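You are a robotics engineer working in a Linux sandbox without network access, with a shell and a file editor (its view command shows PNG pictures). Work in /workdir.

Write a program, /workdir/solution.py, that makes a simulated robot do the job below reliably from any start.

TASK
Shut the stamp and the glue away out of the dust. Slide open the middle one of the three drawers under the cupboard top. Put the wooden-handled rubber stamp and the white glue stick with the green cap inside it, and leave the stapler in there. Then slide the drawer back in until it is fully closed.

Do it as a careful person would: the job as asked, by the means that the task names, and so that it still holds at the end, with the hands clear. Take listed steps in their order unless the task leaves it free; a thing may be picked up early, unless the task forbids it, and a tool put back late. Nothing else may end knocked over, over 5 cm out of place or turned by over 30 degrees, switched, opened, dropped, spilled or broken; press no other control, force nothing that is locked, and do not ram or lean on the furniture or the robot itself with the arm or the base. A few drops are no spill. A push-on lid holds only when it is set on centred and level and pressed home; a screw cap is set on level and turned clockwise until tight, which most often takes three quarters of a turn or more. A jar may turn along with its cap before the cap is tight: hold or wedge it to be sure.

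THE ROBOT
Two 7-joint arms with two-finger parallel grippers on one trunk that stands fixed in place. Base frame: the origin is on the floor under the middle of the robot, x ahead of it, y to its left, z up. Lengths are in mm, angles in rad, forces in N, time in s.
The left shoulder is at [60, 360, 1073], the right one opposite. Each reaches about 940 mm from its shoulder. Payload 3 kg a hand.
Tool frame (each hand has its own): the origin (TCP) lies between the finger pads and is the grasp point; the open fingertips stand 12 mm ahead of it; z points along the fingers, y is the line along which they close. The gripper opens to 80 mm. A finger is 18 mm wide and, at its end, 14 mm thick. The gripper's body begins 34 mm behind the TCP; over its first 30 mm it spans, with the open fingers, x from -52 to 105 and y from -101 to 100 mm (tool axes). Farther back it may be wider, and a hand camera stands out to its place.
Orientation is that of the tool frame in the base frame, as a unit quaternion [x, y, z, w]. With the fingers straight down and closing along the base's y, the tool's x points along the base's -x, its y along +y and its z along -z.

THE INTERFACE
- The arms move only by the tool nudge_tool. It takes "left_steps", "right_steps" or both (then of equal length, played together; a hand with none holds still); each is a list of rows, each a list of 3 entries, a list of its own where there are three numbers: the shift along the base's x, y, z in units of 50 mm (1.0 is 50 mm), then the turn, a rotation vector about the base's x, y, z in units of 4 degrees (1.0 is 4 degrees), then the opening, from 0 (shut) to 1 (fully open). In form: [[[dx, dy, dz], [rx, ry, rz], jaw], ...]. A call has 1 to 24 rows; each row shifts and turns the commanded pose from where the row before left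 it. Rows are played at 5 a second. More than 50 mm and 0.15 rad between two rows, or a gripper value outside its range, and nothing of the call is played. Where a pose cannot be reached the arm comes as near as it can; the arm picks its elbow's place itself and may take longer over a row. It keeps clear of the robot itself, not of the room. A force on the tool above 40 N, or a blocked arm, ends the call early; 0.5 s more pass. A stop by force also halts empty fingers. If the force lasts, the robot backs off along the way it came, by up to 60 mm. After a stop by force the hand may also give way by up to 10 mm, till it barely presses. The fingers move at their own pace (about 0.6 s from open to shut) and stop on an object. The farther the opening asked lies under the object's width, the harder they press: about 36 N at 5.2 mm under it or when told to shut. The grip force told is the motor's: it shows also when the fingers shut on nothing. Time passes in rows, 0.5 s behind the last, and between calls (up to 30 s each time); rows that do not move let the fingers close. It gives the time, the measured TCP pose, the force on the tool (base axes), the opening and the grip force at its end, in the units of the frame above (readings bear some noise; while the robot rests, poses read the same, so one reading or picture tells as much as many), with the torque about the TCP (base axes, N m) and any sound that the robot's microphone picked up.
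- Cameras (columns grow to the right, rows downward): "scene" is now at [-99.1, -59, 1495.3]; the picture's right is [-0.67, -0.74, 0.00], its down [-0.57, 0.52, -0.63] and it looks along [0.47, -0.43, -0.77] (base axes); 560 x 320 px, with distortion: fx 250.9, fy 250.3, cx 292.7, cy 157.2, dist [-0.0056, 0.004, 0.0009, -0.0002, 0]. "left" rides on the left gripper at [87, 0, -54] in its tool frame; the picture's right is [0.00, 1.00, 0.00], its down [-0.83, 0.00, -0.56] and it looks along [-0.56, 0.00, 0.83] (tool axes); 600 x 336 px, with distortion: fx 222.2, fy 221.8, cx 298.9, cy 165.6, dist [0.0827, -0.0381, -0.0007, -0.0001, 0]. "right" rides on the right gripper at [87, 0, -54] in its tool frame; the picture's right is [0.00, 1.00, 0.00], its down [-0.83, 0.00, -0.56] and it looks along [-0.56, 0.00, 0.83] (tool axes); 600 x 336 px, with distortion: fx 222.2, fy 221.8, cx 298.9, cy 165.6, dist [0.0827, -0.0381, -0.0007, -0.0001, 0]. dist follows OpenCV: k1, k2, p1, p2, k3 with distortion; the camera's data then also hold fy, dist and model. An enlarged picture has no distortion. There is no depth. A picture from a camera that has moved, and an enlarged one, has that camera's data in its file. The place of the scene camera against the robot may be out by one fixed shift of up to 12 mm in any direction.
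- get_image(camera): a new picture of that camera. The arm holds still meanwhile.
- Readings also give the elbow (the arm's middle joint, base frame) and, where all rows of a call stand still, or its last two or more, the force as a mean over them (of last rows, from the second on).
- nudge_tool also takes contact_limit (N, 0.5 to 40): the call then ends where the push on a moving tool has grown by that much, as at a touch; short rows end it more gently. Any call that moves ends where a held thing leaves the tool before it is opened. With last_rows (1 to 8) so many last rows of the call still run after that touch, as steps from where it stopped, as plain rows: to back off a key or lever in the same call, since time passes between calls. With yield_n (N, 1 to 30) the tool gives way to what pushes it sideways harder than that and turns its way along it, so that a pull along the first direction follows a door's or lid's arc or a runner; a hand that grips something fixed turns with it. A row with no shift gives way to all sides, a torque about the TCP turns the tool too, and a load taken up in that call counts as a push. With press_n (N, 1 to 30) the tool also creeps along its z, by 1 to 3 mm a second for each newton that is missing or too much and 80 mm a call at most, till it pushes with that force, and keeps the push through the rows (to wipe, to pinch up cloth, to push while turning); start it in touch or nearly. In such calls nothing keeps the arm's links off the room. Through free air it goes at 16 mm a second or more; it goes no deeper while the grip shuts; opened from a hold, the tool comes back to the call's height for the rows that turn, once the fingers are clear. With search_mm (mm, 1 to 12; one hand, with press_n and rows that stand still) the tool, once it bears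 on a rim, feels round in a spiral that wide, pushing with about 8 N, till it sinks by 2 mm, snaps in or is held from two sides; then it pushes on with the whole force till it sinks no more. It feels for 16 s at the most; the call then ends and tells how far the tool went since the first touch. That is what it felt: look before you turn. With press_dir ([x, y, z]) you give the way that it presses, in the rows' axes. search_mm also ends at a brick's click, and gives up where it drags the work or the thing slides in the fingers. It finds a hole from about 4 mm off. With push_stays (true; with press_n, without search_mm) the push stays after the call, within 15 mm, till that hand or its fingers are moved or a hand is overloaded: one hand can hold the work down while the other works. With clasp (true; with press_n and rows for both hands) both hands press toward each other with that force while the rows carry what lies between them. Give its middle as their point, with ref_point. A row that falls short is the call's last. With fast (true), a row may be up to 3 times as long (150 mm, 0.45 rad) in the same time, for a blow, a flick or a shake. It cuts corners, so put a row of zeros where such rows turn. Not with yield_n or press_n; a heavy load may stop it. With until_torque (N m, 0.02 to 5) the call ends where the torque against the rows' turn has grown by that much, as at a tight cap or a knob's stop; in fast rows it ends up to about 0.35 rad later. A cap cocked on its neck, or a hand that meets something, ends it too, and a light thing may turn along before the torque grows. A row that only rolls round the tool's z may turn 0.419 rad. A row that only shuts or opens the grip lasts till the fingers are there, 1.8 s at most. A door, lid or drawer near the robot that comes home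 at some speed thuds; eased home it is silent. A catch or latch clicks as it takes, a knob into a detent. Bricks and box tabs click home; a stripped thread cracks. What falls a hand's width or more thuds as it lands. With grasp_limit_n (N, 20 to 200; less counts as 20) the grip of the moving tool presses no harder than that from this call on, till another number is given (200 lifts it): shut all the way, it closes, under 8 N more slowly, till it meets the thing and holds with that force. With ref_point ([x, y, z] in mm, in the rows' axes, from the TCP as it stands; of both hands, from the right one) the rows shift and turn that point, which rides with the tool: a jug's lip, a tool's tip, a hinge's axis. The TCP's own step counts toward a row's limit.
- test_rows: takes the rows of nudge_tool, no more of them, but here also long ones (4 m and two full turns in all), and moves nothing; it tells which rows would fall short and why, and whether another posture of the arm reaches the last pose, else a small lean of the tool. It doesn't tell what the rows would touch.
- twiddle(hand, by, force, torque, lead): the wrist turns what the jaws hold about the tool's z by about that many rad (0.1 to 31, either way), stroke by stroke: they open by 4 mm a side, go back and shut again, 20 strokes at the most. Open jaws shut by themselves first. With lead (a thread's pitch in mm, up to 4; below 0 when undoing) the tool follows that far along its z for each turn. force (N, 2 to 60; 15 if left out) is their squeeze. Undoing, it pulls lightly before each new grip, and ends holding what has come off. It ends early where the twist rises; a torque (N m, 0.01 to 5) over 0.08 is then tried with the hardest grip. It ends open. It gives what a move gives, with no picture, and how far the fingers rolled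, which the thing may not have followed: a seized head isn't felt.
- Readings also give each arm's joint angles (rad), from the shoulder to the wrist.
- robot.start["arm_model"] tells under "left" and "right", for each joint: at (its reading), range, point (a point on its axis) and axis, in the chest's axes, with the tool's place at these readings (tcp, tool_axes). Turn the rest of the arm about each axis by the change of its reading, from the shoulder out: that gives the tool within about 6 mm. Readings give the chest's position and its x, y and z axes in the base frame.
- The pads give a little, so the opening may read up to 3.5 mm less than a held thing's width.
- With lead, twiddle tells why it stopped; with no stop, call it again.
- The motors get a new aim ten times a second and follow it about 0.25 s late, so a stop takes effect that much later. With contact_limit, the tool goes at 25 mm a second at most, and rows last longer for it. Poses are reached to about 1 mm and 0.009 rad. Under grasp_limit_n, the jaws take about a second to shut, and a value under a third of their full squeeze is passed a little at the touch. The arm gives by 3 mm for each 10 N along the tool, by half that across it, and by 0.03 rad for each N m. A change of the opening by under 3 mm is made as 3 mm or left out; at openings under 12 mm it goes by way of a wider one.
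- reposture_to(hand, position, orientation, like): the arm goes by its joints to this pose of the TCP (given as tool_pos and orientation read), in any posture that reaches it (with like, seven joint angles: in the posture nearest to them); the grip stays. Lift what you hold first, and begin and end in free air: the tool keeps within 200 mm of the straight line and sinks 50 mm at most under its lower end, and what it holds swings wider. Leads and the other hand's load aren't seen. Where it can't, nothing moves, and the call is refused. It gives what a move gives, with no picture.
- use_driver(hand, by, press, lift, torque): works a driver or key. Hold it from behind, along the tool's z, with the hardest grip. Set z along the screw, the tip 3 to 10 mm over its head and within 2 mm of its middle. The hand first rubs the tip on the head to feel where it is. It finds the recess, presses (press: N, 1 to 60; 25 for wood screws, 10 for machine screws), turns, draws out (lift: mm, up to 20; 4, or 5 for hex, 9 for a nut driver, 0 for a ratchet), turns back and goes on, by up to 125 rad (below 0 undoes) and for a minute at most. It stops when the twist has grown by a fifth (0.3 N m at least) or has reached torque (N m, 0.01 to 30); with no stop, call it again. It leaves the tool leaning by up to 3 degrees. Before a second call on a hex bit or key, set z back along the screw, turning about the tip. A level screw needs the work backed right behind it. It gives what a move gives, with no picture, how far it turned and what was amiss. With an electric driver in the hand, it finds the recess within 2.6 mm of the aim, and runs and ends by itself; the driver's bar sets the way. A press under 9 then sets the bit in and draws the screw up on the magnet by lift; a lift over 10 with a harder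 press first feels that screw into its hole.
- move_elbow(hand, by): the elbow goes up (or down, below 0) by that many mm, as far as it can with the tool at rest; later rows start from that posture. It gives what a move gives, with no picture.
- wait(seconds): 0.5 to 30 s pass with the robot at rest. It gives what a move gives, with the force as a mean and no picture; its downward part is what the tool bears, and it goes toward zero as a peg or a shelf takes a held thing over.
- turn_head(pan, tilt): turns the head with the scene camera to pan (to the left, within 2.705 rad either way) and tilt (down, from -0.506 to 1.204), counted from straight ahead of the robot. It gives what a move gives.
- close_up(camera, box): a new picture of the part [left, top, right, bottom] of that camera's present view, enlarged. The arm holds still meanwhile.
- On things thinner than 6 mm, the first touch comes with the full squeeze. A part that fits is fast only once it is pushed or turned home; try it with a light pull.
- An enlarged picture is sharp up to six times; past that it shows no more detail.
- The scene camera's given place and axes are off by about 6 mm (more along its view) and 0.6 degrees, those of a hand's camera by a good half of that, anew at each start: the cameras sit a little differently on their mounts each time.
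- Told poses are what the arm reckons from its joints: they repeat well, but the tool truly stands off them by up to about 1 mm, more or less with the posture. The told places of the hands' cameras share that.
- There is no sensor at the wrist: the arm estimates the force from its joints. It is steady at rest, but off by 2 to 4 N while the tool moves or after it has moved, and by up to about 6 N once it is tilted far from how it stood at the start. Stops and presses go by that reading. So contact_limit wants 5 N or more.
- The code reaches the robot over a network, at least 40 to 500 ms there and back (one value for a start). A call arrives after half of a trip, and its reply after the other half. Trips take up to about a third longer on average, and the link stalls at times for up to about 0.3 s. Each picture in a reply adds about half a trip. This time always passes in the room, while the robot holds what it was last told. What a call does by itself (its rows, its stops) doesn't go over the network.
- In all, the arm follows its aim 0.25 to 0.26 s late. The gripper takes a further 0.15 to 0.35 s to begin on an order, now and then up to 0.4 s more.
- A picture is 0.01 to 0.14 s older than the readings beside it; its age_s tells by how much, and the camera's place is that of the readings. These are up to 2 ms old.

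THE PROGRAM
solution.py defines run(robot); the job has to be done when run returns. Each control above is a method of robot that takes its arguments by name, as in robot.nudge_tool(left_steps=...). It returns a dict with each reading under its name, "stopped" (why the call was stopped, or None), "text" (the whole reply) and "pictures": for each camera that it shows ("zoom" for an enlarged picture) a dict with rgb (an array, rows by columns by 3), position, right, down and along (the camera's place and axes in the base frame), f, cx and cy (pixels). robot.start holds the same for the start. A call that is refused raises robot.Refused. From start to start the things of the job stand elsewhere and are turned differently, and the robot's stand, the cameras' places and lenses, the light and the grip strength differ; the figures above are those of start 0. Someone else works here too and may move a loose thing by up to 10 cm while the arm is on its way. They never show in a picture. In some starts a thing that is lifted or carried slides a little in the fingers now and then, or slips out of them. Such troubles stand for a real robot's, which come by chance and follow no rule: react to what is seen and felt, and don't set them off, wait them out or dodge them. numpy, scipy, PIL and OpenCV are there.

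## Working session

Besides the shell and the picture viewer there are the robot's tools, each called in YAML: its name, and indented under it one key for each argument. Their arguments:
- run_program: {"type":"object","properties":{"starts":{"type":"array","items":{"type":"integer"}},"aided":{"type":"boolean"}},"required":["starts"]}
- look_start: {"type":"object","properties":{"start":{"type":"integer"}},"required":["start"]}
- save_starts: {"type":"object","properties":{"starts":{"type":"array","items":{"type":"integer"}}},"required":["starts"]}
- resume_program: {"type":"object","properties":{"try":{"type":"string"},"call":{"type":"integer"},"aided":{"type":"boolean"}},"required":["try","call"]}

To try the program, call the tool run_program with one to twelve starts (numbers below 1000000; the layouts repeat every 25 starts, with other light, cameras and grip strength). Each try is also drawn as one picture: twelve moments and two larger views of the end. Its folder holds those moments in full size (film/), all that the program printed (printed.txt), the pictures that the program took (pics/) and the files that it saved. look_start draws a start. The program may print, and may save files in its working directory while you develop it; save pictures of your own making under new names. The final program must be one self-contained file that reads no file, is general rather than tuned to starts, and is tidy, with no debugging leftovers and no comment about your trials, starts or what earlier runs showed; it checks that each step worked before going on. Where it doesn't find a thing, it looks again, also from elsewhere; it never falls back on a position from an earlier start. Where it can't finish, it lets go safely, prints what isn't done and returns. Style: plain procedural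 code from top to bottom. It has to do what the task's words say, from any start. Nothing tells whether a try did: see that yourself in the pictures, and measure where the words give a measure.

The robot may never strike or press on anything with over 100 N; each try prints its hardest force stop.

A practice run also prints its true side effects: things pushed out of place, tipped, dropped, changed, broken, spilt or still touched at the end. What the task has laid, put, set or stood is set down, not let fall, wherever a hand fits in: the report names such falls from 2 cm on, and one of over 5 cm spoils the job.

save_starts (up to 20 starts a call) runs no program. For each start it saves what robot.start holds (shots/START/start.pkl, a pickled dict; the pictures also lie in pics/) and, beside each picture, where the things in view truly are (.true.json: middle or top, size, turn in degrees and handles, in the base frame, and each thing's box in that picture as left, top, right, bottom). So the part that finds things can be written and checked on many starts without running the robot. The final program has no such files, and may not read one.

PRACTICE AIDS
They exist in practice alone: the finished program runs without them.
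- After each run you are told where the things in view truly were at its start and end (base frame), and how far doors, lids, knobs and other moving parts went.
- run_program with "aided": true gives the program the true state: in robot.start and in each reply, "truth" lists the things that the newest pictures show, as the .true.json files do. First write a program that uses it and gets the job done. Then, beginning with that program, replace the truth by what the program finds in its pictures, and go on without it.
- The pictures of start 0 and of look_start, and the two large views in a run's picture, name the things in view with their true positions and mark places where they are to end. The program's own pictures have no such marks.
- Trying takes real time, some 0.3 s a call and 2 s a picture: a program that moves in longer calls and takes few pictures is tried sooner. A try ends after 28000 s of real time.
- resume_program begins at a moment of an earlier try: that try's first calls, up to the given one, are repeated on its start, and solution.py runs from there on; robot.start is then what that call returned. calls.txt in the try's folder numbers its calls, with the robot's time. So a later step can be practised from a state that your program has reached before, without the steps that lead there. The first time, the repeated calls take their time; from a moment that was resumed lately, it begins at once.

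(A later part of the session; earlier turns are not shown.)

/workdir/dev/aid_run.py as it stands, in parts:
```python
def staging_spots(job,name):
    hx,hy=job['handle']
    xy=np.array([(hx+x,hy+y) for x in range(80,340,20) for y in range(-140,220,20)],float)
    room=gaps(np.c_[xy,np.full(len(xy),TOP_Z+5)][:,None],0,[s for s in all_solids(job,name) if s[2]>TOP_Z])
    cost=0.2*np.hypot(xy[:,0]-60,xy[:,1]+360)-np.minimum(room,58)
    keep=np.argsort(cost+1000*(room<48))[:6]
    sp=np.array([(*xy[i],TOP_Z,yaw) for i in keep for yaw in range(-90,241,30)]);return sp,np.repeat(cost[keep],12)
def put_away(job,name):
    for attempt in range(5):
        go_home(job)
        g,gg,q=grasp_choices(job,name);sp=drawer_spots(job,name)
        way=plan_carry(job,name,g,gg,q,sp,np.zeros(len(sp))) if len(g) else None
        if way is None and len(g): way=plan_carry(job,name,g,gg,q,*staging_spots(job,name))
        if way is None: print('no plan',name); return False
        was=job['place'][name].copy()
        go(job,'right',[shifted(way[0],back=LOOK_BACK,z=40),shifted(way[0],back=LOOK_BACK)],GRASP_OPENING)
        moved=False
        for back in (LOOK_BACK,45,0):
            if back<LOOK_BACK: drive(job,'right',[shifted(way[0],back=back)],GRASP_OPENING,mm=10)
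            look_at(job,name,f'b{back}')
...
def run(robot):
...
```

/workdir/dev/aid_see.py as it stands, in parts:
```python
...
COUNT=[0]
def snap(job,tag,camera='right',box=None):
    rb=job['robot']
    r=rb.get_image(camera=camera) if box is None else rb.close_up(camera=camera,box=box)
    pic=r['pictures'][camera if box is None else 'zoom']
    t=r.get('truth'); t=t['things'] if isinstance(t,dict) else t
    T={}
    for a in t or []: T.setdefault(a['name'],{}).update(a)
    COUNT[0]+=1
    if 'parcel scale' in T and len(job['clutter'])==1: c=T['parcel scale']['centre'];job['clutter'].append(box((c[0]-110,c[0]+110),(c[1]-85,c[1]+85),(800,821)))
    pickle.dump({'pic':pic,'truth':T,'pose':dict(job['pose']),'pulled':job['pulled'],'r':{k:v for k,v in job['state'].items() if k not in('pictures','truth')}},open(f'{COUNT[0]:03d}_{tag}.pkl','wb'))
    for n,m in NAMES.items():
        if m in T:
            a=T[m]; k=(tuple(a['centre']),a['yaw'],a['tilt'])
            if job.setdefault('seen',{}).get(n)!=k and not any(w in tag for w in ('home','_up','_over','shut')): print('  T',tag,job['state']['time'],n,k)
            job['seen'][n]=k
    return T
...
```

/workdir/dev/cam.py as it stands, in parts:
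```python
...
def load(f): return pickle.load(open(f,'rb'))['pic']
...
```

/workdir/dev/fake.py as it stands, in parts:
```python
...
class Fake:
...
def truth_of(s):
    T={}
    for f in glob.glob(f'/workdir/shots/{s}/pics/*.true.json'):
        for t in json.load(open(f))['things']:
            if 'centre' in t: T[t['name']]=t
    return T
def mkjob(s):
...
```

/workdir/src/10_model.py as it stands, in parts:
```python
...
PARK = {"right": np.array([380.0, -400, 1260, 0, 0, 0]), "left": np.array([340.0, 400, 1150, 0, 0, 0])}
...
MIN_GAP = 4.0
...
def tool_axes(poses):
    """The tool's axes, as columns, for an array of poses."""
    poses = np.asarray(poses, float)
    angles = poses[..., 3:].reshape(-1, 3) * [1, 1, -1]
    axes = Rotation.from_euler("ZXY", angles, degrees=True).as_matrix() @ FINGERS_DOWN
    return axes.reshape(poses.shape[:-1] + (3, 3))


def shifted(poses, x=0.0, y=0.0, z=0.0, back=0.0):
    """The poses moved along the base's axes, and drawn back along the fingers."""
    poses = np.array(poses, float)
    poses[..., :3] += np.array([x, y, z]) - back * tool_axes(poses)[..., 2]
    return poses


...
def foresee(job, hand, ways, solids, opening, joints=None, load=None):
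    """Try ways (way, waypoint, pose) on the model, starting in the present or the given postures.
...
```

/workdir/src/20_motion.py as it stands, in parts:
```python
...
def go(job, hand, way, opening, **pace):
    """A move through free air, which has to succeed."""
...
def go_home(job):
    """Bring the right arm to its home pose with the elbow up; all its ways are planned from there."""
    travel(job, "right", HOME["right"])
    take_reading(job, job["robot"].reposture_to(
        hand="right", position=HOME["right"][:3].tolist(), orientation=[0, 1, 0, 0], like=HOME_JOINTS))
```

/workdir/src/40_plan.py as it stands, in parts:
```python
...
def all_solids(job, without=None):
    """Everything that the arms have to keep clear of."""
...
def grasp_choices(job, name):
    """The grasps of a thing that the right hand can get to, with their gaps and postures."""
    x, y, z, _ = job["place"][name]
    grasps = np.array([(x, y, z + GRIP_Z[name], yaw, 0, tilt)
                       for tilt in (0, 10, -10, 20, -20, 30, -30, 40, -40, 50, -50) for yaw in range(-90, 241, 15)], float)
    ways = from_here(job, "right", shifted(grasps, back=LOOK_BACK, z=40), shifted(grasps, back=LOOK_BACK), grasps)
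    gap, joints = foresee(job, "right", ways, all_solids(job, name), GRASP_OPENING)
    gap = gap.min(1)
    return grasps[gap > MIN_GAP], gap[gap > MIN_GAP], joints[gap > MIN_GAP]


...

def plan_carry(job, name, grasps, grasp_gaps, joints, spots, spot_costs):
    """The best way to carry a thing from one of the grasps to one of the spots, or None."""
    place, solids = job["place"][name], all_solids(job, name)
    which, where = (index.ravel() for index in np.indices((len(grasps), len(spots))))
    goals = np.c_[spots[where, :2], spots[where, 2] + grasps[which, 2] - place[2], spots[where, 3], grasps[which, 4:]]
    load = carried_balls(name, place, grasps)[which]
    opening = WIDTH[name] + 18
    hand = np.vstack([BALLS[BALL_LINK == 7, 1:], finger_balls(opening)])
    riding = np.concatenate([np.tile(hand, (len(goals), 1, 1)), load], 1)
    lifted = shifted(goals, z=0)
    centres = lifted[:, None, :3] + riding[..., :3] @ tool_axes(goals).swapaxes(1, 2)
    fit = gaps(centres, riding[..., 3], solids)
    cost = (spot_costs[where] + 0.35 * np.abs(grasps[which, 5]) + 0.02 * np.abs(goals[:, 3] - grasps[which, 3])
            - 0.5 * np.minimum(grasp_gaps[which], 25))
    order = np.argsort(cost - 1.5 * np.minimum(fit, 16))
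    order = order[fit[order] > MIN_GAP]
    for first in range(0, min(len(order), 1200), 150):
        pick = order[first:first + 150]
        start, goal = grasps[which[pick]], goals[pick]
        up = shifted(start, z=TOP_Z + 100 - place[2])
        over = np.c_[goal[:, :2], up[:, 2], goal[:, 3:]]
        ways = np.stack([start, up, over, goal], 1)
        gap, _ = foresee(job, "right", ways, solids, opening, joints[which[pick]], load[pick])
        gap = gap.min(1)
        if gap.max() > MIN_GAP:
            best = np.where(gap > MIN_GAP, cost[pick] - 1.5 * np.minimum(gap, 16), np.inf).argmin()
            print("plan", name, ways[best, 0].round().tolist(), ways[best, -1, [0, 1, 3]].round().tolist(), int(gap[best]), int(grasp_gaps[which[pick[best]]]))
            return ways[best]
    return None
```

```bash
cd /workdir; sed -i "s/def snap(job,tag,camera='right',box=None)/def snap(job,tag,camera='right',part=None)/; s/if box is None else rb.close_up(camera=camera,box=box)/if part is None else rb.close_up(camera=camera,box=part)/; s/camera if box is None else 'zoom'/camera if part is None else 'zoom'/" dev/aid_see.py
cat > dev/smoke.py <<'EOF'
import sys,os
exec(open('/workdir/dev/fake.py').read())
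exec(open('/workdir/solution.py').read())
os.makedirs('/tmp/smoke',exist_ok=True);os.chdir('/tmp/smoke')
class F2(Fake):
    def __init__(s,n):
        d=pickle.load(open(f'/workdir/shots/{n}/start.pkl','rb'));Fake.__init__(s,d);s.T=truth_of(n);s.start=s.read()
        h=s.T['middle cupboard drawer']['handles'][0];s.T['stapler']={'name':'stapler','centre':[h[0]+186-278,h[1],665],'yaw':0}
    def read(s):
        r=Fake.read(s);r['text']=''
        for h in s.q:r[h+'_ft_force']=[0,0,0]
        return r
    def get_image(s,camera): return {'pictures':{camera:{}},'truth':list(s.T.values())}
    def wait(s,seconds): return s.read()
for n in map(int,sys.argv[1:]): run(F2(n))
EOF
cat src/10_model.py src/20_motion.py src/40_plan.py dev/aid_see.py dev/aid_run.py > solution.py; python3 dev/smoke.py 2 12 2>&1 | tail -40
```

```text
  stapler [186.   0.] 0
plan glue [881.0, -237.0, 876.0, 15.0, 0.0, 10.0] [478.0, -187.0, 75.0] 19 59
  grip 10
  down -6.0 False 10
no plan stamp
  stapler [186.   0.] 0
pulled -11.9999999994983 time 133.000000000001
  stapler [186.   0.] 0
plan glue [719.0, -262.0, 876.0, 30.0, 0.0, 0.0] [428.0, -237.0, 75.0] 16 26
  grip 10
  down -6.0 False 10
no plan stamp
  stapler [186.   0.] 0
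pulled -11.999999998984435 time 131.80000000000106
```

```bash
cd /workdir; cat > dev/t3.py <<'EOF'
exec(open('/workdir/dev/fake.py').read())
exec(open('/workdir/dev/aid_run.py').read())
for s in (2,12,17):
    job=mkjob(s);job['pulled']=278;del job['place']['glue']
    go(job,'left',[PARK['left']],80);go_home(job)
    g,gg,q=grasp_choices(job,'stamp')
    up=shifted(g,z=100)
    gap,_=foresee(job,'right',np.stack([g,up],1),all_solids(job,'stamp'),48,q)
    print(s,job['place'])
    for a,b,c,d in zip(g,gg,q,gap): print(a[[3,5]],b,np.round(c,2).tolist(),d)
EOF
python3 dev/t3.py
```

```text
2 {'stamp': array([ 930., -108.,  800., -148.])}
[ 0. 50.] 6.9478759765625 [0.29, 1.33, -0.07, 0.76, -0.69, 0.26, 0.9] [25.6 39.4 55.4 60.  60. ]
[30. 50.] 4.324025630950928 [0.09, 1.35, 0.4, 0.83, -0.04, 0.17, -0.47] [22.9 41.9 56.8 56.8 56.8]
[180. -50.] 4.4882378578186035 [0.18, 1.35, 0.2, 0.72, -1.03, 0.34, -2.14] [17.5 32.5 49.5 60.  60. ]
12 {'stamp': array([ 936., -251.,  800.,   68.])}
[-15.  30.] 4.417166233062744 [0.17, 1.28, -0.04, 0.72, -0.27, 0.68, 0.59] [4.4 4.4 4.4 4.4 4.4]
[ 0. 30.] 4.92531156539917 [0.12, 1.23, 0.01, 0.82, -0.13, 0.57, 0.22] [4.9 4.9 4.9 4.9 4.9]
[15. 30.] 5.4212646484375 [0.08, 1.24, 0.08, 0.82, 0.03, 0.57, -0.2] [6.1 6.1 6.1 6.1 6.1]
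[-30.  40.] 16.277992248535156 [0.22, 1.26, -0.11, 0.77, -0.59, 0.65, 1.13] [16.3 16.3 16.3 16.3 16.3]
[-15.  40.] 16.35214614868164 [0.19, 1.19, -0.1, 0.94, -0.48, 0.41, 0.82] [16.4 16.4 16.4 16.4 16.4]
[ 0. 40.] 16.189075469970703 [0.13, 1.18, -0.02, 1.01, -0.25, 0.27, 0.34] [16.2 16.2 16.2 16.2 16.2]
[15. 40.] 4.86962890625 [0.04, 1.18, 0.14, 1.02, 0.03, 0.26, -0.24] [8.5 8.5 8.5 8.5 8.5]
[-30.  50.] 6.9478759765625 [0.23, 1.22, -0.14, 0.88, -0.92, 0.54, 1.44] [26.7 26.7 26.7 26.7 26.7]
[15. 50.] 4.39337158203125 [-0.03, 1.21, 0.25, 1.1, -0.05, 0.0, -0.26] [8. 8. 8. 8. 8.]
17 {'stamp': array([918., -75., 800., 140.])}
[15. 40.] 26.4224853515625 [0.27, 1.33, 0.11, 0.73, -0.27, 0.39, 0.21] [46.4 60.  60.  60.  60. ]
[30. 40.] 26.4224853515625 [0.21, 1.35, 0.24, 0.71, -0.04, 0.42, -0.31] [46.4 60.  60.  60.  60. ]
[ 0. 50.] 6.9478759765625 [0.33, 1.32, -0.06, 0.77, -0.77, 0.29, 0.99] [26.9 46.9 60.  60.  60. ]
[15. 50.] 6.9478759765625 [0.26, 1.32, 0.07, 0.84, -0.46, 0.12, 0.41] [25.6 44.4 60.  60.  60. ]
[30. 50.] 6.9478759765625 [0.13, 1.34, 0.38, 0.86, -0.12, 0.14, -0.35] [26.9 44.5 60.  60.  60. ]
[45. 50.] 6.9478759765625 [0.09, 1.37, 0.49, 0.76, 0.23, 0.35, -0.95] [26.9 46.9 60.  60.  60. ]
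[180. -50.] 25.382469177246094 [0.23, 1.34, 0.18, 0.73, -1.07, 0.37, -2.07] [38.5 51.3 60.  60.  60. ]
[195. -50.] 5.52037239074707 [0.11, 1.37, 0.38, 0.77, -0.97, 0.22, -2.52] [22.2 40.3 55.6 60.  60. ]
```

```bash
cd /workdir; python3 - <<'EOF'
s=open('/workdir/src/40_plan.py').read()
s=s.replace("""    lifted = shifted(goals, z=0)
    centres = lifted[:, None, :3] + riding[..., :3] @ tool_axes(goals).swapaxes(1, 2)
""","""    centres = goals[:, None, :3] + riding[..., :3] @ tool_axes(goals).swapaxes(1, 2)
    centres[:, len(hand):, 2] += 18
""")
s=s.replace("""        gap, _ = foresee(job, "right", ways, solids, opening, joints[which[pick]], load[pick])
        gap = gap.min(1)
""","""        short = np.stack([start, up, over, shifted(goal, z=18)], 1)
        gap, _ = foresee(job, "right", short, solids, opening, joints[which[pick]], load[pick])
        gap = np.minimum(gap.min(1), fit[pick])
""")
s=s.replace("if gap.max() > MIN_GAP:\n            best = np.where(gap > MIN_GAP,","if gap.max() > least:\n            best = np.where(gap > least,").replace("order[fit[order] > MIN_GAP]","order[fit[order] > least]").replace("spots, spot_costs):","spots, spot_costs, least=MIN_GAP):")
open('/workdir/src/40_plan.py','w').write(s)
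s=open('/workdir/dev/aid_run.py').read()
s=s.replace("np.zeros(len(sp)))","np.zeros(len(sp)),7)")
open('/workdir/dev/aid_run.py','w').write(s)
EOF
cat src/10_model.py src/20_motion.py src/40_plan.py dev/aid_see.py dev/aid_run.py > solution.py; python3 dev/smoke.py 2 12 17 2>&1 | grep -v "grip\|down"| uniq | tail -40
```

```text
  stapler [186.   0.] 0
plan glue [881.0, -237.0, 876.0, 15.0, 0.0, 10.0] [478.0, -187.0, 75.0] 19 59
no plan stamp
  stapler [186.   0.] 0
pulled -11.9999999994983 time 133.000000000001
  stapler [186.   0.] 0
plan glue [719.0, -262.0, 876.0, 30.0, 0.0, 0.0] [428.0, -237.0, 75.0] 16 26
plan stamp [936.0, -251.0, 858.0, 15.0, 0.0, 30.0] [709.0, -435.0, -90.0] 6 5
  stapler [186.   0.] 0
pulled -11.999999998984435 time 237.79999999999504
  stapler [186.   0.] 0
plan glue [772.0, -370.0, 876.0, -90.0, 0.0, 10.0] [478.0, -187.0, 75.0] 17 17
plan stamp [918.0, -75.0, 858.0, 30.0, 0.0, 40.0] [478.0, -303.0, -90.0] 12 5
GIVEUP the right hand has no clear way
```

```bash
cd /workdir; python3 - <<'EOF'
s=open('/workdir/src/40_plan.py').read()
s=s.replace("for tilt in (0, 10, -10, 20, -20, 30, -30, 40, -40, 50, -50)","for tilt in (0, 10, -10, 20, -20, 30, -30, 38, -38, 45, -45, -53, -60)")
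open('/workdir/src/40_plan.py','w').write(s)
s=open('/workdir/dev/aid_run.py').read()
s=s.replace("cost=0.2*np.hypot(xy[:,0]-60,xy[:,1]+360)-np.minimum(room,58)","cost=0.5*np.maximum(np.hypot(xy[:,0]-60,xy[:,1]+360),770)+0.1*np.linalg.norm(xy-job['place'][name][:2],axis=1)-np.minimum(room,58)")
s=s.replace("range(-140,220,20)","range(-80,220,20)")
open('/workdir/dev/aid_run.py','w').write(s)
EOF
cat src/10_model.py src/20_motion.py src/40_plan.py dev/aid_see.py dev/aid_run.py > solution.py; python3 dev/smoke.py 2 12 17 2>&1 | grep -v "grip\|down"| uniq | tail -40; tail -3 /tmp/smoke/moves.txt | cut -c1-400
```

```text
  stapler [186.   0.] 0
plan glue [881.0, -237.0, 876.0, 15.0, 0.0, 10.0] [478.0, -187.0, 75.0] 19 59
plan stamp [930.0, -108.0, 858.0, 210.0, 0.0, -45.0] [799.0, -165.0, 180.0] 14 12
  stapler [186.   0.] 0
pulled -11.9999999994983 time 265.5999999999935
  stapler [186.   0.] 0
plan glue [719.0, -262.0, 876.0, 30.0, 0.0, 0.0] [428.0, -237.0, 75.0] 16 26
plan stamp [936.0, -251.0, 858.0, -15.0, 0.0, 38.0] [829.0, -315.0, 0.0] 11 13
  stapler [186.   0.] 0
pulled -11.999999998984435 time 221.39999999999597
  stapler [186.   0.] 0
plan glue [772.0, -370.0, 876.0, -90.0, 0.0, 10.0] [478.0, -187.0, 75.0] 17 17
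plan stamp [918.0, -75.0, 858.0, 195.0, 0.0, -45.0] [819.0, -225.0, 150.0] 15 25
  stapler [186.   0.] 0
pulled -11.9999999994983 time 264.9999999999935
263.6 right aim [488.6, -169.7, 1033.8, 39.4, 0.0, -13.1] at [488.56249999927957, -169.68750000033023, 1033.7500000013697] F [0, 0, 0] open 30.0 q [0.2863060199881073, -0.06758571152942346, 0.1501544568381824, 2.2109794400068403, -0.04962398646145801, 1.219851970848662, -0.22995903693227043] stop None []
265.0 right aim [440.0, -220.0, 1060.0, 0.0, 0.0, 0.0] at [439.99999999949114, -220.00000000033185, 1060.0000000013688] F [0, 0, 0] open 30.0 q [0.20323369407880626, -0.42679852383609146, 0.14191010112804142, 2.536527706591051, 0.06838359560121085, 1.0291032879187458, 0.2972640406016508] stop None []
266.4 right aim [539.0, -245.0, 900.0, 0.0, 0.0, -15.0] at [538.9999999993158, -245.00000000037184, 900.0000000013906] F [0, 0, 0] open 80.0 q [0.14067633897200996, 0.22114976206645404, 0.07925332054223064, 2.2224858602408633, 0.048039515208154616, 0.9548366608543903, 0.18743056327484514] stop None []
```

run_program:
  starts: [2,4,5,6,7,8,12,17]
  aided: true

```text
start 2: the program ran to its end; ended at 268 s after 124 calls; force stops 0; side effects: none; picture: runs/014_start2/film.png
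truly, at the start (base frame, mm): middle cupboard drawer middle [761.0, -245.0, 685.0], slid to 0.0 (shut 0.0, open 290.0); rubber stamp middle [930.0, -108.0, 839.0], turned -148.0 degrees; glue stick middle [881.0, -237.0, 848.0], turned -34.0 degrees; parcel scale middle [707.0, -20.0, 809.0], turned -90.0 degrees; parcel scale tare button middle [621.0, -75.0, 819.0], slid to -0.0 (shut 0.0, open 2.0); tape dispenser middle [690.0, -270.0, 836.0], turned -90.0 degrees; owl pouch middle [777.0, 286.0, 759.0], its own corners [[664.0, 368.0, 762.0], [659.0, 222.0, 766.0], [699.0, 197.0, 761.0], [964.0, 281.0, 762.0]], 98% lying open; ink pad middle [950.0, 30.0, 807.0], turned -90.0 degrees; left cupboard drawer middle [759.0, -12.0, 685.0], slid to 0.0 (shut 0.0, open 290.0)
truly, at the end (base frame, mm): middle cupboard drawer middle [761.0, -245.0, 685.0], slid to 0.1 (shut 0.0, open 290.0); rubber stamp middle [754.0, -303.0, 688.0], turned -178.0 degrees; glue stick middle [755.0, -187.0, 697.0], turned 26.0 degrees; tape dispenser middle [690.0, -270.0, 836.0], turned -90.0 degrees; parcel scale tare button middle [621.0, -75.0, 819.0], slid to -0.0 (shut 0.0, open 2.0); parcel scale middle [707.0, -20.0, 809.0], turned -90.0 degrees; right cupboard drawer middle [758.0, -479.0, 685.0], slid to 0.0 (shut 0.0, open 290.0); left cupboard drawer middle [759.0, -12.0, 685.0], slid to 0.0 (shut 0.0, open 290.0); desk lamp middle [831.0, -500.0, 1028.0], turned -90.0 degrees
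truly, parts that move: middle cupboard drawer slides from 0 (shut) to 290 (open) mm: 0 at the start, 0 to 277.7 on the way, 0.1 at the end; parcel scale tare button slides from 0 (shut) to 2 (open) mm: -0 at the start, -0 to -0 on the way, -0 at the end; left cupboard drawer slides from 0 (shut) to 290 (open) mm: 0 at the start, 0 to 0 on the way, 0 at the end; right cupboard drawer slides from 0 (shut) to 290 (open) mm: 0 at the start, 0 to 0 on the way, 0 at the end; desk lamp switch slides from 0 (shut) to 2 (open) mm: -0 at the start, -0 to -0 on the way, -0 at the end; left cupboard door turns from 0 (shut) to 90 (open) degrees: 0 at the start, 0 to 0 on the way, 0 at the end; right cupboard door turns from 0 (shut) to 90 (open) degrees: 0 at the start, 0 to 0 on the way, 0 at the end; stapler arm turns from 0 (shut) to 9 (open) degrees: -0 at the start, -0 to -0 on the way, -0 at the end
  stapler [186.   0.] 0.0
plan glue [881.0, -237.0, 876.0, 15.0, 0.0, 10.0] [478.0, -187.0, 75.0] 19 59
  grip 23.9
  down -0.2 True 23.9
  T glue_left 116.7 glue ((478.0, -187.0, 697.0), 26.0, 0)
plan stamp [930.0, -108.0, 858.0, 210.0, 0.0, -45.0] [799.0, -165.0, 180.0] 14 16
  grip 29.4
  down 0.2 True 29.4
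  T stamp_left 152.4 stamp ((799.0, -165.0, 839.0), -178.0, 0)
plan stamp [799.0, -165.0, 858.0, 90.0, 0.0, 0.0] [478.0, -303.0, 90.0] 14 30
  grip 29.8
  down -0.1 True 29.8
  T stamp_left 192.0 stamp ((478.0, -303.0, 688.0), -178.0, 0)
  stapler [186.   0.] 0.0
pulled -2.6000000000000227 time 266.1

start 4: the program ran to its end; ended at 268 s after 127 calls; force stops 0; side effects: none; picture: runs/014_start4/film.png
truly, at the start (base frame, mm): middle cupboard drawer middle [711.0, -195.0, 685.0], slid to 0.0 (shut 0.0, open 290.0); rubber stamp middle [703.0, -46.0, 839.0], turned -134.0 degrees; glue stick middle [775.0, -23.0, 848.0], turned 41.0 degrees; parcel scale tare button middle [604.0, 54.0, 819.0], slid to -0.0 (shut 0.0, open 2.0); tape dispenser middle [640.0, -220.0, 836.0], turned -90.0 degrees; parcel scale middle [690.0, 109.0, 809.0], turned -90.0 degrees
truly, at the end (base frame, mm): middle cupboard drawer middle [711.0, -195.0, 685.0], slid to 0.0 (shut 0.0, open 290.0); rubber stamp middle [701.0, -251.0, 688.0], turned 171.0 degrees; glue stick middle [692.0, -137.0, 697.0], turned 46.0 degrees; tape dispenser middle [640.0, -220.0, 836.0], turned -90.0 degrees; parcel scale tare button middle [604.0, 54.0, 819.0], slid to -0.0 (shut 0.0, open 2.0); parcel scale middle [690.0, 109.0, 809.0], turned -90.0 degrees; left cupboard drawer middle [709.0, 39.0, 685.0], slid to 0.0 (shut 0.0, open 290.0); right cupboard drawer middle [709.0, -429.0, 685.0], slid to 0.0 (shut 0.0, open 290.0); desk lamp middle [781.0, -450.0, 1028.0], turned -90.0 degrees
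truly, parts that move: middle cupboard drawer slides from 0 (shut) to 290 (open) mm: 0 at the start, 0 to 276.4 on the way, 0 at the end; parcel scale tare button slides from 0 (shut) to 2 (open) mm: -0 at the start, -0 to -0 on the way, -0 at the end; left cupboard drawer slides from 0 (shut) to 290 (open) mm: 0 at the start, 0 to 0 on the way, 0 at the end; right cupboard drawer slides from 0 (shut) to 290 (open) mm: 0 at the start, 0 to 0 on the way, 0 at the end; desk lamp switch slides from 0 (shut) to 2 (open) mm: -0 at the start, -0 to -0 on the way, -0 at the end; left cupboard door turns from 0 (shut) to 90 (open) degrees: 0 at the start, 0 to 0 on the way, 0 at the end; right cupboard door turns from 0 (shut) to 90 (open) degrees: 0 at the start, 0 to 0 on the way, 0 at the end; stapler arm turns from 0 (shut) to 9 (open) degrees: -0 at the start, -0 to -0 on the way, -0 at the end
  stapler [188.   0.] 0.0
plan stamp [703.0, -46.0, 858.0, 150.0, 0.0, 0.0] [428.0, -253.0, 90.0] 14 23
  grip 30.0
  down 2.0 True 29.8
  T stamp_left 118.9 stamp ((426.0, -251.0, 688.0), 171.0, 0)
plan glue [775.0, -23.0, 876.0, -75.0, 0.0, -10.0] [428.0, -137.0, -75.0] 19 55
  grip 24.4
  STOP 137.4 right [775.0, -23.0, 976.0, -75.0, 0.0, -10.0] stopped in row 5 (right hand): the held thing left the tool; the commanded pose is now the measured one
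  LOST glue [775. -23. 937. -75.  -0. -10.]
plan glue [773.0, -24.0, 876.0, 105.0, 0.0, 10.0] [416.0, -137.0, 105.0] 16 55
  grip 24.2
  down 0.7 True 24.2
  T glue_left 192.6 glue ((416.0, -137.0, 697.0), 46.0, 0)
  stapler [188.   0.] 0.0
  SOUND 254.9 ['heard: thud']
pulled -1.7999999999999545 time 265.6

start 5: the program ran to its end; ended at 258 s after 103 calls; force stops 0; side effects: none; picture: runs/014_start5/film.png
truly, at the start (base frame, mm): middle cupboard drawer middle [711.0, -195.0, 685.0], slid to 0.0 (shut 0.0, open 290.0); rubber stamp middle [749.0, -270.0, 839.0], turned -131.0 degrees; glue stick middle [854.0, -295.0, 848.0], turned -102.0 degrees; parcel scale tare button middle [645.0, -25.0, 819.0], slid to -0.0 (shut 0.0, open 2.0); parcel scale middle [731.0, 30.0, 809.0], turned -90.0 degrees; tape dispenser middle [640.0, -220.0, 836.0], turned -90.0 degrees; left cupboard drawer middle [709.0, 39.0, 685.0], slid to 0.0 (shut 0.0, open 290.0); ink pad middle [900.0, 80.0, 807.0], turned -90.0 degrees; desk lamp middle [781.0, -450.0, 1028.0], turned -90.0 degrees; right cupboard drawer middle [709.0, -429.0, 685.0], slid to 0.0 (shut 0.0, open 290.0); desk lamp plug middle [992.0, -200.0, 980.0], turned -90.0 degrees; desk lamp switch middle [853.0, -497.0, 822.0], slid to -0.0 (shut 0.0, open 2.0)
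truly, at the end (base frame, mm): middle cupboard drawer middle [711.0, -195.0, 685.0], slid to 0.0 (shut 0.0, open 290.0); rubber stamp middle [705.0, -253.0, 688.0], turned 169.0 degrees; glue stick middle [706.0, -137.0, 697.0], turned 33.0 degrees; tape dispenser middle [640.0, -220.0, 836.0], turned -90.0 degrees; parcel scale tare button middle [645.0, -25.0, 819.0], slid to -0.0 (shut 0.0, open 2.0); parcel scale middle [731.0, 30.0, 809.0], turned -90.0 degrees; left cupboard drawer middle [709.0, 39.0, 685.0], slid to 0.0 (shut 0.0, open 290.0); right cupboard drawer middle [709.0, -429.0, 685.0], slid to 0.0 (shut 0.0, open 290.0); desk lamp middle [781.0, -450.0, 1028.0], turned -90.0 degrees
truly, parts that move: middle cupboard drawer slides from 0 (shut) to 290 (open) mm: 0 at the start, 0 to 278 on the way, 0 at the end; parcel scale tare button slides from 0 (shut) to 2 (open) mm: -0 at the start, -0 to -0 on the way, -0 at the end; left cupboard drawer slides from 0 (shut) to 290 (open) mm: 0 at the start, 0 to 0 on the way, 0 at the end; right cupboard drawer slides from 0 (shut) to 290 (open) mm: 0 at the start, 0 to 0 on the way, 0 at the end; desk lamp switch slides from 0 (shut) to 2 (open) mm: -0 at the start, -0 to -0 on the way, -0 at the end; left cupboard door turns from 0 (shut) to 90 (open) degrees: 0 at the start, 0 to 0 on the way, 0 at the end; right cupboard door turns from 0 (shut) to 90 (open) degrees: 0 at the start, 0 to 0 on the way, 0 at the end; stapler arm turns from 0 (shut) to 9 (open) degrees: -0 at the start, -0 to -0 on the way, -0 at the end
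  stapler [186.   0.] 0.0
plan stamp [749.0, -270.0, 858.0, 135.0, 0.0, -20.0] [428.0, -253.0, 75.0] 16 23
  grip 30.0
  down -0.8 True 30.0
  T stamp_left 133.5 stamp ((429.0, -253.0, 688.0), 169.0, 0)
plan glue [854.0, -295.0, 876.0, -60.0, 0.0, 10.0] [428.0, -137.0, 75.0] 19 22
  grip 24.2
  down 0.4 True 24.2
  T glue_left 174.9 glue ((429.0, -137.0, 697.0), 33.0, 0)
  stapler [186.   0.] 0.0
pulled -3.2000000000000455 time 254.5

start 6: the program ran to its end; ended at 219 s after 101 calls; force stops 0; side effects: none; picture: runs/014_start6/film.png
truly, at the start (base frame, mm): middle cupboard drawer middle [711.0, -145.0, 685.0], slid to 0.0 (shut 0.0, open 290.0); rubber stamp middle [731.0, -192.0, 839.0], turned -98.0 degrees; glue stick middle [630.0, 36.0, 848.0], turned -140.0 degrees; parcel scale tare button middle [604.0, 97.0, 819.0], slid to -0.0 (shut 0.0, open 2.0); parcel scale middle [690.0, 152.0, 809.0], turned -90.0 degrees; tape dispenser middle [640.0, -170.0, 836.0], turned -90.0 degrees; left cupboard drawer middle [709.0, 89.0, 685.0], slid to 0.0 (shut 0.0, open 290.0); desk lamp middle [781.0, -400.0, 1028.0], turned -90.0 degrees; ink pad middle [900.0, 130.0, 807.0], turned -90.0 degrees; owl pouch middle [727.0, 386.0, 759.0], its own corners [[614.0, 468.0, 762.0], [609.0, 322.0, 766.0], [649.0, 297.0, 761.0], [914.0, 381.0, 762.0]], 98% lying open
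truly, at the end (base frame, mm): middle cupboard drawer middle [711.0, -145.0, 685.0], slid to -0.0 (shut 0.0, open 290.0); rubber stamp middle [705.0, -89.0, 688.0], turned 158.0 degrees; glue stick middle [704.0, -204.0, 697.0], turned -141.0 degrees; tape dispenser middle [640.0, -170.0, 836.0], turned -90.0 degrees; parcel scale tare button middle [604.0, 97.0, 819.0], slid to -0.0 (shut 0.0, open 2.0); parcel scale middle [690.0, 152.0, 809.0], turned -90.0 degrees; left cupboard drawer middle [709.0, 89.0, 685.0], slid to 0.0 (shut 0.0, open 290.0); right cupboard drawer middle [709.0, -379.0, 685.0], slid to 0.0 (shut 0.0, open 290.0); desk lamp middle [781.0, -400.0, 1028.0], turned -90.0 degrees
truly, parts that move: middle cupboard drawer slides from 0 (shut) to 290 (open) mm: 0 at the start, 0 to 276.8 on the way, -0 at the end; parcel scale tare button slides from 0 (shut) to 2 (open) mm: -0 at the start, -0 to -0 on the way, -0 at the end; left cupboard drawer slides from 0 (shut) to 290 (open) mm: 0 at the start, 0 to 0 on the way, 0 at the end; right cupboard drawer slides from 0 (shut) to 290 (open) mm: 0 at the start, 0 to 0 on the way, 0 at the end; desk lamp switch slides from 0 (shut) to 2 (open) mm: -0 at the start, -0 to -0 on the way, -0 at the end; left cupboard door turns from 0 (shut) to 90 (open) degrees: 0 at the start, 0 to 0 on the way, 0 at the end; right cupboard door turns from 0 (shut) to 90 (open) degrees: 0 at the start, 0 to 0 on the way, 0 at the end; stapler arm turns from 0 (shut) to 9 (open) degrees: -0 at the start, -0 to -0 on the way, -0 at the end
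  stapler [187.   0.] 0.0
plan glue [630.0, 36.0, 876.0, 90.0, 0.0, 0.0] [428.0, -203.0, 90.0] 19 50
  grip 23.8
  down -0.3 True 23.8
  T glue_left 112.6 glue ((428.0, -204.0, 697.0), -141.0, 0)
plan stamp [731.0, -192.0, 858.0, 30.0, 0.0, -10.0] [428.0, -87.0, -75.0] 11 22
  grip 29.8
  down 0.0 True 29.8
  T stamp_left 147.2 stamp ((429.0, -89.0, 688.0), 158.0, 0)
  stapler [187.   0.] 0.0
pulled -1.7999999999999545 time 217.2

start 7: the program ran to its end; ended at 236 s after 104 calls; force stops 0; side effects: none; picture: runs/014_start7/film.png
truly, at the start (base frame, mm): middle cupboard drawer middle [761.0, -145.0, 685.0], slid to 0.0 (shut 0.0, open 290.0); rubber stamp middle [823.0, -128.0, 839.0], turned -168.0 degrees; glue stick middle [894.0, -108.0, 848.0], turned -149.0 degrees; parcel scale tare button middle [620.0, 25.0, 819.0], slid to -0.0 (shut 0.0, open 2.0); parcel scale middle [706.0, 80.0, 809.0], turned -90.0 degrees; tape dispenser middle [690.0, -170.0, 836.0], turned -90.0 degrees; left cupboard drawer middle [759.0, 88.0, 685.0], slid to 0.0 (shut 0.0, open 290.0); ink pad middle [950.0, 130.0, 807.0], turned -90.0 degrees; owl pouch middle [777.0, 386.0, 759.0], its own corners [[664.0, 468.0, 762.0], [659.0, 322.0, 766.0], [699.0, 297.0, 761.0], [964.0, 381.0, 762.0]], 98% lying open; desk lamp middle [831.0, -400.0, 1028.0], turned -90.0 degrees
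truly, at the end (base frame, mm): middle cupboard drawer middle [761.0, -145.0, 685.0], slid to 0.0 (shut 0.0, open 290.0); rubber stamp middle [768.0, -87.0, 688.0], turned -168.0 degrees; glue stick middle [769.0, -204.0, 697.0], turned 151.0 degrees; tape dispenser middle [690.0, -170.0, 836.0], turned -90.0 degrees; parcel scale tare button middle [620.0, 25.0, 819.0], slid to -0.0 (shut 0.0, open 2.0); parcel scale middle [706.0, 80.0, 809.0], turned -90.0 degrees; left cupboard drawer middle [759.0, 88.0, 685.0], slid to 0.0 (shut 0.0, open 290.0); right cupboard drawer middle [758.0, -379.0, 685.0], slid to 0.0 (shut 0.0, open 290.0); desk lamp middle [831.0, -400.0, 1028.0], turned -90.0 degrees
truly, parts that move: middle cupboard drawer slides from 0 (shut) to 290 (open) mm: 0 at the start, 0 to 277.8 on the way, 0 at the end; parcel scale tare button slides from 0 (shut) to 2 (open) mm: -0 at the start, -0 to -0 on the way, -0 at the end; left cupboard drawer slides from 0 (shut) to 290 (open) mm: 0 at the start, 0 to 0 on the way, 0 at the end; right cupboard drawer slides from 0 (shut) to 290 (open) mm: 0 at the start, 0 to 0 on the way, 0 at the end; desk lamp switch slides from 0 (shut) to 2 (open) mm: -0 at the start, -0 to -0 on the way, -0 at the end; left cupboard door turns from 0 (shut) to 90 (open) degrees: 0 at the start, 0 to 0 on the way, 0 at the end; right cupboard door turns from 0 (shut) to 90 (open) degrees: 0 at the start, 0 to 0 on the way, 0 at the end; stapler arm turns from 0 (shut) to 9 (open) degrees: -0 at the start, -0 to -0 on the way, -0 at the end
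  stapler [186.   0.] 0.0
plan stamp [823.0, -128.0, 858.0, 75.0, 0.0, 20.0] [491.0, -87.0, 75.0] 16 18
  grip 29.7
  down -0.1 True 29.7
  T stamp_left 118.1 stamp ((491.0, -87.0, 688.0), -168.0, 0)
plan glue [894.0, -108.0, 876.0, 165.0, 0.0, -30.0] [491.0, -203.0, 105.0] 19 51
  grip 23.9
  down 0.0 True 23.9
  T glue_left 158.2 glue ((492.0, -204.0, 697.0), 151.0, 0)
  stapler [186.   0.] 0.0
pulled -2.0 time 233.3

start 8: the program ran to its end; ended at 239 s after 102 calls; force stops 0; side effects: none; picture: runs/014_start8/film.png
truly, at the start (base frame, mm): middle cupboard drawer middle [711.0, -145.0, 685.0], slid to 0.0 (shut 0.0, open 290.0); rubber stamp middle [737.0, -93.0, 839.0], turned -39.0 degrees; glue stick middle [838.0, -144.0, 848.0], turned -140.0 degrees; parcel scale tare button middle [643.0, 25.0, 819.0], slid to -0.0 (shut 0.0, open 2.0); tape dispenser middle [640.0, -170.0, 836.0], turned -90.0 degrees; parcel scale middle [729.0, 80.0, 809.0], turned -90.0 degrees
truly, at the end (base frame, mm): middle cupboard drawer middle [711.0, -145.0, 685.0], slid to 0.1 (shut 0.0, open 290.0); rubber stamp middle [705.0, -204.0, 688.0], turned 21.0 degrees; glue stick middle [705.0, -86.0, 697.0], turned -140.0 degrees; tape dispenser middle [640.0, -170.0, 836.0], turned -90.0 degrees; parcel scale tare button middle [643.0, 25.0, 819.0], slid to -0.0 (shut 0.0, open 2.0); parcel scale middle [729.0, 80.0, 809.0], turned -90.0 degrees; left cupboard drawer middle [709.0, 89.0, 685.0], slid to 0.0 (shut 0.0, open 290.0); right cupboard drawer middle [709.0, -379.0, 685.0], slid to 0.0 (shut 0.0, open 290.0); desk lamp middle [781.0, -400.0, 1028.0], turned -90.0 degrees
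truly, parts that move: middle cupboard drawer slides from 0 (shut) to 290 (open) mm: 0 at the start, 0 to 277.8 on the way, 0.1 at the end; parcel scale tare button slides from 0 (shut) to 2 (open) mm: -0 at the start, -0 to -0 on the way, -0 at the end; right cupboard drawer slides from 0 (shut) to 290 (open) mm: 0 at the start, 0 to 0 on the way, 0 at the end; left cupboard drawer slides from 0 (shut) to 290 (open) mm: 0 at the start, 0 to 0 on the way, 0 at the end; desk lamp switch slides from 0 (shut) to 2 (open) mm: -0 at the start, -0 to -0 on the way, -0 at the end; left cupboard door turns from 0 (shut) to 90 (open) degrees: 0 at the start, 0 to 0 on the way, 0 at the end; right cupboard door turns from 0 (shut) to 90 (open) degrees: 0 at the start, 0 to 0 on the way, 0 at the end; stapler arm turns from 0 (shut) to 9 (open) degrees: -0 at the start, -0 to -0 on the way, -0 at the end
  stapler [186.   0.] 0.0
plan stamp [737.0, -93.0, 858.0, 30.0, 0.0, 0.0] [428.0, -203.0, 90.0] 13 29
  grip 29.9
  down -0.4 True 29.9
  T stamp_left 120.9 stamp ((428.0, -204.0, 688.0), 21.0, 0)
plan glue [838.0, -144.0, 876.0, 75.0, 0.0, 10.0] [428.0, -87.0, 75.0] 19 27
  grip 24.3
  down -0.4 True 24.3
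  T glue_left 159.9 glue ((428.0, -86.0, 697.0), -140.0, 0)
  stapler [186.   0.] 0.0
  SOUND 223.0 ['heard: thud']
pulled -3.2000000000000455 time 236.5

start 12: the program ran to its end; ended at 257 s after 121 calls; force stops 0; side effects: none; picture: runs/014_start12/film.png
truly, at the start (base frame, mm): middle cupboard drawer middle [711.0, -295.0, 685.0], slid to 0.0 (shut 0.0, open 290.0); rubber stamp middle [936.0, -251.0, 839.0], turned 68.0 degrees; glue stick middle [719.0, -262.0, 848.0], turned 68.0 degrees; parcel scale tare button middle [552.0, -125.0, 819.0], slid to -0.0 (shut 0.0, open 2.0); parcel scale middle [638.0, -70.0, 809.0], turned -90.0 degrees; tape dispenser middle [640.0, -320.0, 836.0], turned -90.0 degrees; left cupboard drawer middle [709.0, -61.0, 685.0], slid to 0.0 (shut 0.0, open 290.0)
truly, at the end (base frame, mm): middle cupboard drawer middle [711.0, -295.0, 685.0], slid to 0.1 (shut 0.0, open 290.0); rubber stamp middle [703.0, -353.0, 688.0], turned 7.0 degrees; glue stick middle [703.0, -237.0, 697.0], turned 113.0 degrees; tape dispenser middle [640.0, -320.0, 836.0], turned -90.0 degrees; parcel scale tare button middle [552.0, -125.0, 819.0], slid to -0.0 (shut 0.0, open 2.0); parcel scale middle [638.0, -70.0, 809.0], turned -90.0 degrees; left cupboard drawer middle [709.0, -61.0, 685.0], slid to 0.0 (shut 0.0, open 290.0); right cupboard drawer middle [709.0, -529.0, 685.0], slid to 0.0 (shut 0.0, open 290.0); desk lamp middle [781.0, -550.0, 1028.0], turned -90.0 degrees
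truly, parts that move: middle cupboard drawer slides from 0 (shut) to 290 (open) mm: 0 at the start, 0 to 276.4 on the way, 0.1 at the end; parcel scale tare button slides from 0 (shut) to 2 (open) mm: -0 at the start, -0 to -0 on the way, -0 at the end; left cupboard drawer slides from 0 (shut) to 290 (open) mm: 0 at the start, 0 to 0 on the way, 0 at the end; right cupboard drawer slides from 0 (shut) to 290 (open) mm: 0 at the start, 0 to 0 on the way, 0 at the end; desk lamp switch slides from 0 (shut) to 2 (open) mm: -0 at the start, -0 to -0 on the way, -0 at the end; left cupboard door turns from 0 (shut) to 90 (open) degrees: 0 at the start, 0 to 0 on the way, 0 at the end; right cupboard door turns from 0 (shut) to 90 (open) degrees: 0 at the start, 0 to 0 on the way, 0 at the end; stapler arm turns from 0 (shut) to 9 (open) degrees: -0 at the start, -0 to -0 on the way, -0 at the end
  stapler [188.   0.] 0.0
plan glue [719.0, -262.0, 876.0, 30.0, 0.0, 0.0] [428.0, -237.0, 75.0] 16 26
  grip 24.4
  down 0.2 True 24.4
  T glue_left 113.2 glue ((428.0, -237.0, 697.0), 113.0, 0)
plan stamp [936.0, -251.0, 858.0, -30.0, 0.0, 38.0] [829.0, -295.0, -30.0] 11 13
  grip 30.1
  down -0.3 True 30.1
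  T stamp_left 143.4 stamp ((830.0, -295.0, 839.0), 68.0, 0)
plan stamp [830.0, -295.0, 858.0, 150.0, 0.0, 0.0] [428.0, -353.0, 90.0] 14 31
  grip 29.9
  down -0.7 True 29.9
  T stamp_left 181.4 stamp ((428.0, -353.0, 688.0), 7.0, 0)
  stapler [188.   0.] 0.0
pulled -2.2000000000000455 time 255.2

start 17: the program ran to its end; ended at 271 s after 125 calls; force stops 0; side effects: none; picture: runs/014_start17/film.png
truly, at the start (base frame, mm): middle cupboard drawer middle [761.0, -245.0, 685.0], slid to 0.0 (shut 0.0, open 290.0); rubber stamp middle [918.0, -75.0, 839.0], turned 140.0 degrees; glue stick middle [772.0, -370.0, 848.0], turned -95.0 degrees; parcel scale tare button middle [654.0, -122.0, 819.0], slid to -0.0 (shut 0.0, open 2.0); parcel scale middle [740.0, -67.0, 809.0], turned -90.0 degrees; tape dispenser middle [690.0, -270.0, 836.0], turned -90.0 degrees; left cupboard drawer middle [759.0, -11.0, 685.0], slid to 0.0 (shut 0.0, open 290.0); desk lamp middle [831.0, -500.0, 1028.0], turned -90.0 degrees
truly, at the end (base frame, mm): middle cupboard drawer middle [761.0, -245.0, 685.0], slid to 0.1 (shut 0.0, open 290.0); rubber stamp middle [756.0, -304.0, 688.0], turned 171.0 degrees; glue stick middle [757.0, -187.0, 697.0], turned 70.0 degrees; tape dispenser middle [690.0, -270.0, 836.0], turned -90.0 degrees; parcel scale tare button middle [654.0, -122.0, 819.0], slid to -0.0 (shut 0.0, open 2.0); parcel scale middle [740.0, -67.0, 809.0], turned -90.0 degrees; right cupboard drawer middle [759.0, -479.0, 685.0], slid to 0.0 (shut 0.0, open 290.0); left cupboard drawer middle [759.0, -11.0, 685.0], slid to 0.0 (shut 0.0, open 290.0); desk lamp middle [831.0, -500.0, 1028.0], turned -90.0 degrees
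truly, parts that move: middle cupboard drawer slides from 0 (shut) to 290 (open) mm: 0 at the start, 0 to 278.1 on the way, 0.1 at the end; parcel scale tare button slides from 0 (shut) to 2 (open) mm: -0 at the start, -0 to -0 on the way, -0 at the end; left cupboard drawer slides from 0 (shut) to 290 (open) mm: 0 at the start, 0 to 0 on the way, 0 at the end; right cupboard drawer slides from 0 (shut) to 290 (open) mm: 0 at the start, 0 to 0 on the way, 0 at the end; desk lamp switch slides from 0 (shut) to 2 (open) mm: -0 at the start, -0 to -0 on the way, -0 at the end; left cupboard door turns from 0 (shut) to 90 (open) degrees: 0 at the start, 0 to 0 on the way, 0 at the end; right cupboard door turns from 0 (shut) to 90 (open) degrees: 0 at the start, 0 to 0 on the way, 0 at the end; stapler arm turns from 0 (shut) to 9 (open) degrees: -0 at the start, -0 to -0 on the way, -0 at the end
  stapler [186.   0.] 0.0
plan glue [772.0, -370.0, 876.0, -90.0, 0.0, 10.0] [478.0, -187.0, 75.0] 16 17
  grip 23.9
  down -0.5 True 23.9
  T glue_left 121.8 glue ((479.0, -187.0, 697.0), 70.0, 0)
plan stamp [918.0, -75.0, 858.0, 195.0, 0.0, -45.0] [819.0, -225.0, 150.0] 15 25
  grip 29.6
  down -0.7 True 29.6
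  T stamp_left 157.3 stamp ((819.0, -224.0, 839.0), 95.0, 0)
plan stamp [819.0, -224.0, 858.0, 15.0, 0.0, 0.0] [478.0, -303.0, 90.0] 14 30
  grip 29.6
  down -0.1 True 28.9
  T stamp_left 195.2 stamp ((479.0, -304.0, 688.0), 171.0, 0)
  stapler [186.   0.] 0.0
pulled -2.2999999999999545 time 268.9
```

```bash
cd /workdir; for s in 4 8 5; do tail -9 runs/014_start$s/moves.txt | head -5 | sed 's/ q \[[^]]*\]//' | cut -c1-170; echo; done; grep -n "" runs/014_start4/moves.txt | sed -n '/13[0-9]\.[0-9] right/p' | sed 's/ q \[[^]]*\]//' | cut -c1-330
```

```text
242.5 right aim [389.0, -195.0, 705.0, 90.0, -65.0, -30.0] at [389.0, -195.7, 703.9] F [-1.0, 2.4, -2.1] open 30.2 stop None [([560.0, -251.0, 688.0], 171.0, 0), ([550.0,
244.3 right aim [389.0, -195.0, 705.0, 90.0, -65.0, -30.0] at [389.0, -195.6, 704.4] F [0.4, 3.9, 0.4] open 9.9 stop None [([560.0, -251.0, 688.0], 171.0, 0), ([550.0, -1
249.3 right aim [521.0, -195.0, 705.0, 90.0, -65.0, -30.0] at [519.5, -195.7, 704.4] F [-3.1, 1.1, 4.3] open 9.9 stop None [([690.0, -251.0, 688.0], 171.0, 0), ([681.0, -
254.9 right aim [535.1, -195.0, 705.0, 90.0, -65.0, -30.0] at [530.8, -195.4, 704.5] F [-0.7, 2.6, -0.1] open 9.9 stop stopped in row 24 (right hand): the force on the to
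256.7 right aim [530.8, -195.4, 704.5, 90.8, -65.1, -30.7] at [530.8, -195.5, 703.6] F [0.6, 2.5, -0.7] open 30.0 stop None [([701.0, -251.0, 688.0], 171.0, 0), ([692.0, 

212.3 right aim [389.0, -145.0, 705.0, 90.0, -65.0, -30.0] at [389.4, -146.4, 704.5] F [-3.3, -0.4, 6.9] open 9.9 stop None [([562.0, -204.0, 688.0], 21.0, 0), ([562.0, -
217.5 right aim [521.0, -145.0, 705.0, 90.0, -65.0, -30.0] at [519.4, -146.2, 704.5] F [-9.9, -1.0, 7.1] open 9.9 stop None [([692.0, -204.0, 688.0], 21.0, 0), ([692.0, -
223.0 right aim [535.1, -145.0, 705.0, 90.0, -65.0, -30.0] at [532.3, -146.4, 704.7] F [-15.2, -2.5, 9.3] open 9.9 stop None [([705.0, -204.0, 688.0], 21.0, 0), ([705.0, 
225.4 right aim [541.0, -145.0, 705.0, 90.0, -65.0, -30.0] at [532.2, -146.4, 704.7] F [-6.5, -0.3, 4.1] open 9.9 stop stopped in row 8 (right hand): the force on the too
227.4 right aim [532.2, -146.4, 704.7, 90.8, -64.8, -30.9] at [532.3, -146.1, 703.5] F [-6.9, 0.0, 3.1] open 29.9 stop None [([705.0, -204.0, 688.0], 21.0, 0), ([705.0, -

229.8 right aim [389.0, -195.0, 705.0, 90.0, -65.0, -30.0] at [389.0, -195.3, 704.0] F [3.4, -0.1, 0.3] open 9.8 stop None [([562.0, -253.0, 688.0], 169.0, 0), ([563.0, -
235.2 right aim [521.0, -195.0, 705.0, 90.0, -65.0, -30.0] at [519.2, -195.4, 704.1] F [-0.6, 3.2, -0.7] open 9.8 stop None [([692.0, -253.0, 688.0], 169.0, 0), ([694.0, 
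240.8 right aim [535.1, -195.0, 705.0, 90.0, -65.0, -30.0] at [532.2, -195.3, 704.0] F [-5.6, 1.9, 2.3] open 9.8 stop None [([705.0, -253.0, 688.0], 169.0, 0), ([706.0, -
243.2 right aim [541.0, -195.0, 705.0, 90.0, -65.0, -30.0] at [532.2, -195.3, 704.0] F [1.3, 2.9, -0.3] open 9.8 stop stopped in row 8 (right hand): the force on the tool
245.1 right aim [532.2, -195.3, 704.0, 90.7, -64.8, -30.7] at [532.1, -195.4, 704.0] F [2.1, 2.6, -1.1] open 30.0 stop None [([705.0, -253.0, 688.0], 169.0, 0), ([706.0, 

42:131.6 right aim [777.0, -30.5, 920.3, -75.0, 0.0, -10.0] at [776.3, -30.6, 920.3] F [-2.3, 0.1, 1.0] open 75.7 stop None [([426.0, -251.0, 688.0], 171.0, 0), ([775.0, -23.0, 848.0], 41.0, 0)]
43:133.4 right aim [775.0, -23.0, 876.0, -75.0, 0.0, -10.0] at [775.7, -23.2, 877.0] F [-0.9, 0.4, 1.2] open 75.7 stop None [([426.0, -251.0, 688.0], 171.0, 0), ([775.0, -23.0, 848.0], 41.0, 0)]
44:135.8 right aim [775.0, -23.0, 876.0, -75.0, 0.0, -10.0] at [775.5, -22.9, 876.0] F [-1.6, 1.6, -0.3] open 24.4 stop None [([426.0, -251.0, 688.0], 171.0, 0), ([775.0, -23.0, 849.0], 41.0, 0)]
45:137.4 right aim [775.0, -23.0, 976.0, -75.0, 0.0, -10.0] at [775.4, -23.2, 937.1] F [-0.5, -0.1, -2.0] open 0.0 stop stopped in row 5 (right hand): the held thing left the tool; the commanded pose is now the measured one [([426.0, -251.0, 688.0], 171.0, 0), ([773.0, -24.0, 849.0], 46.0, 0)]
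```

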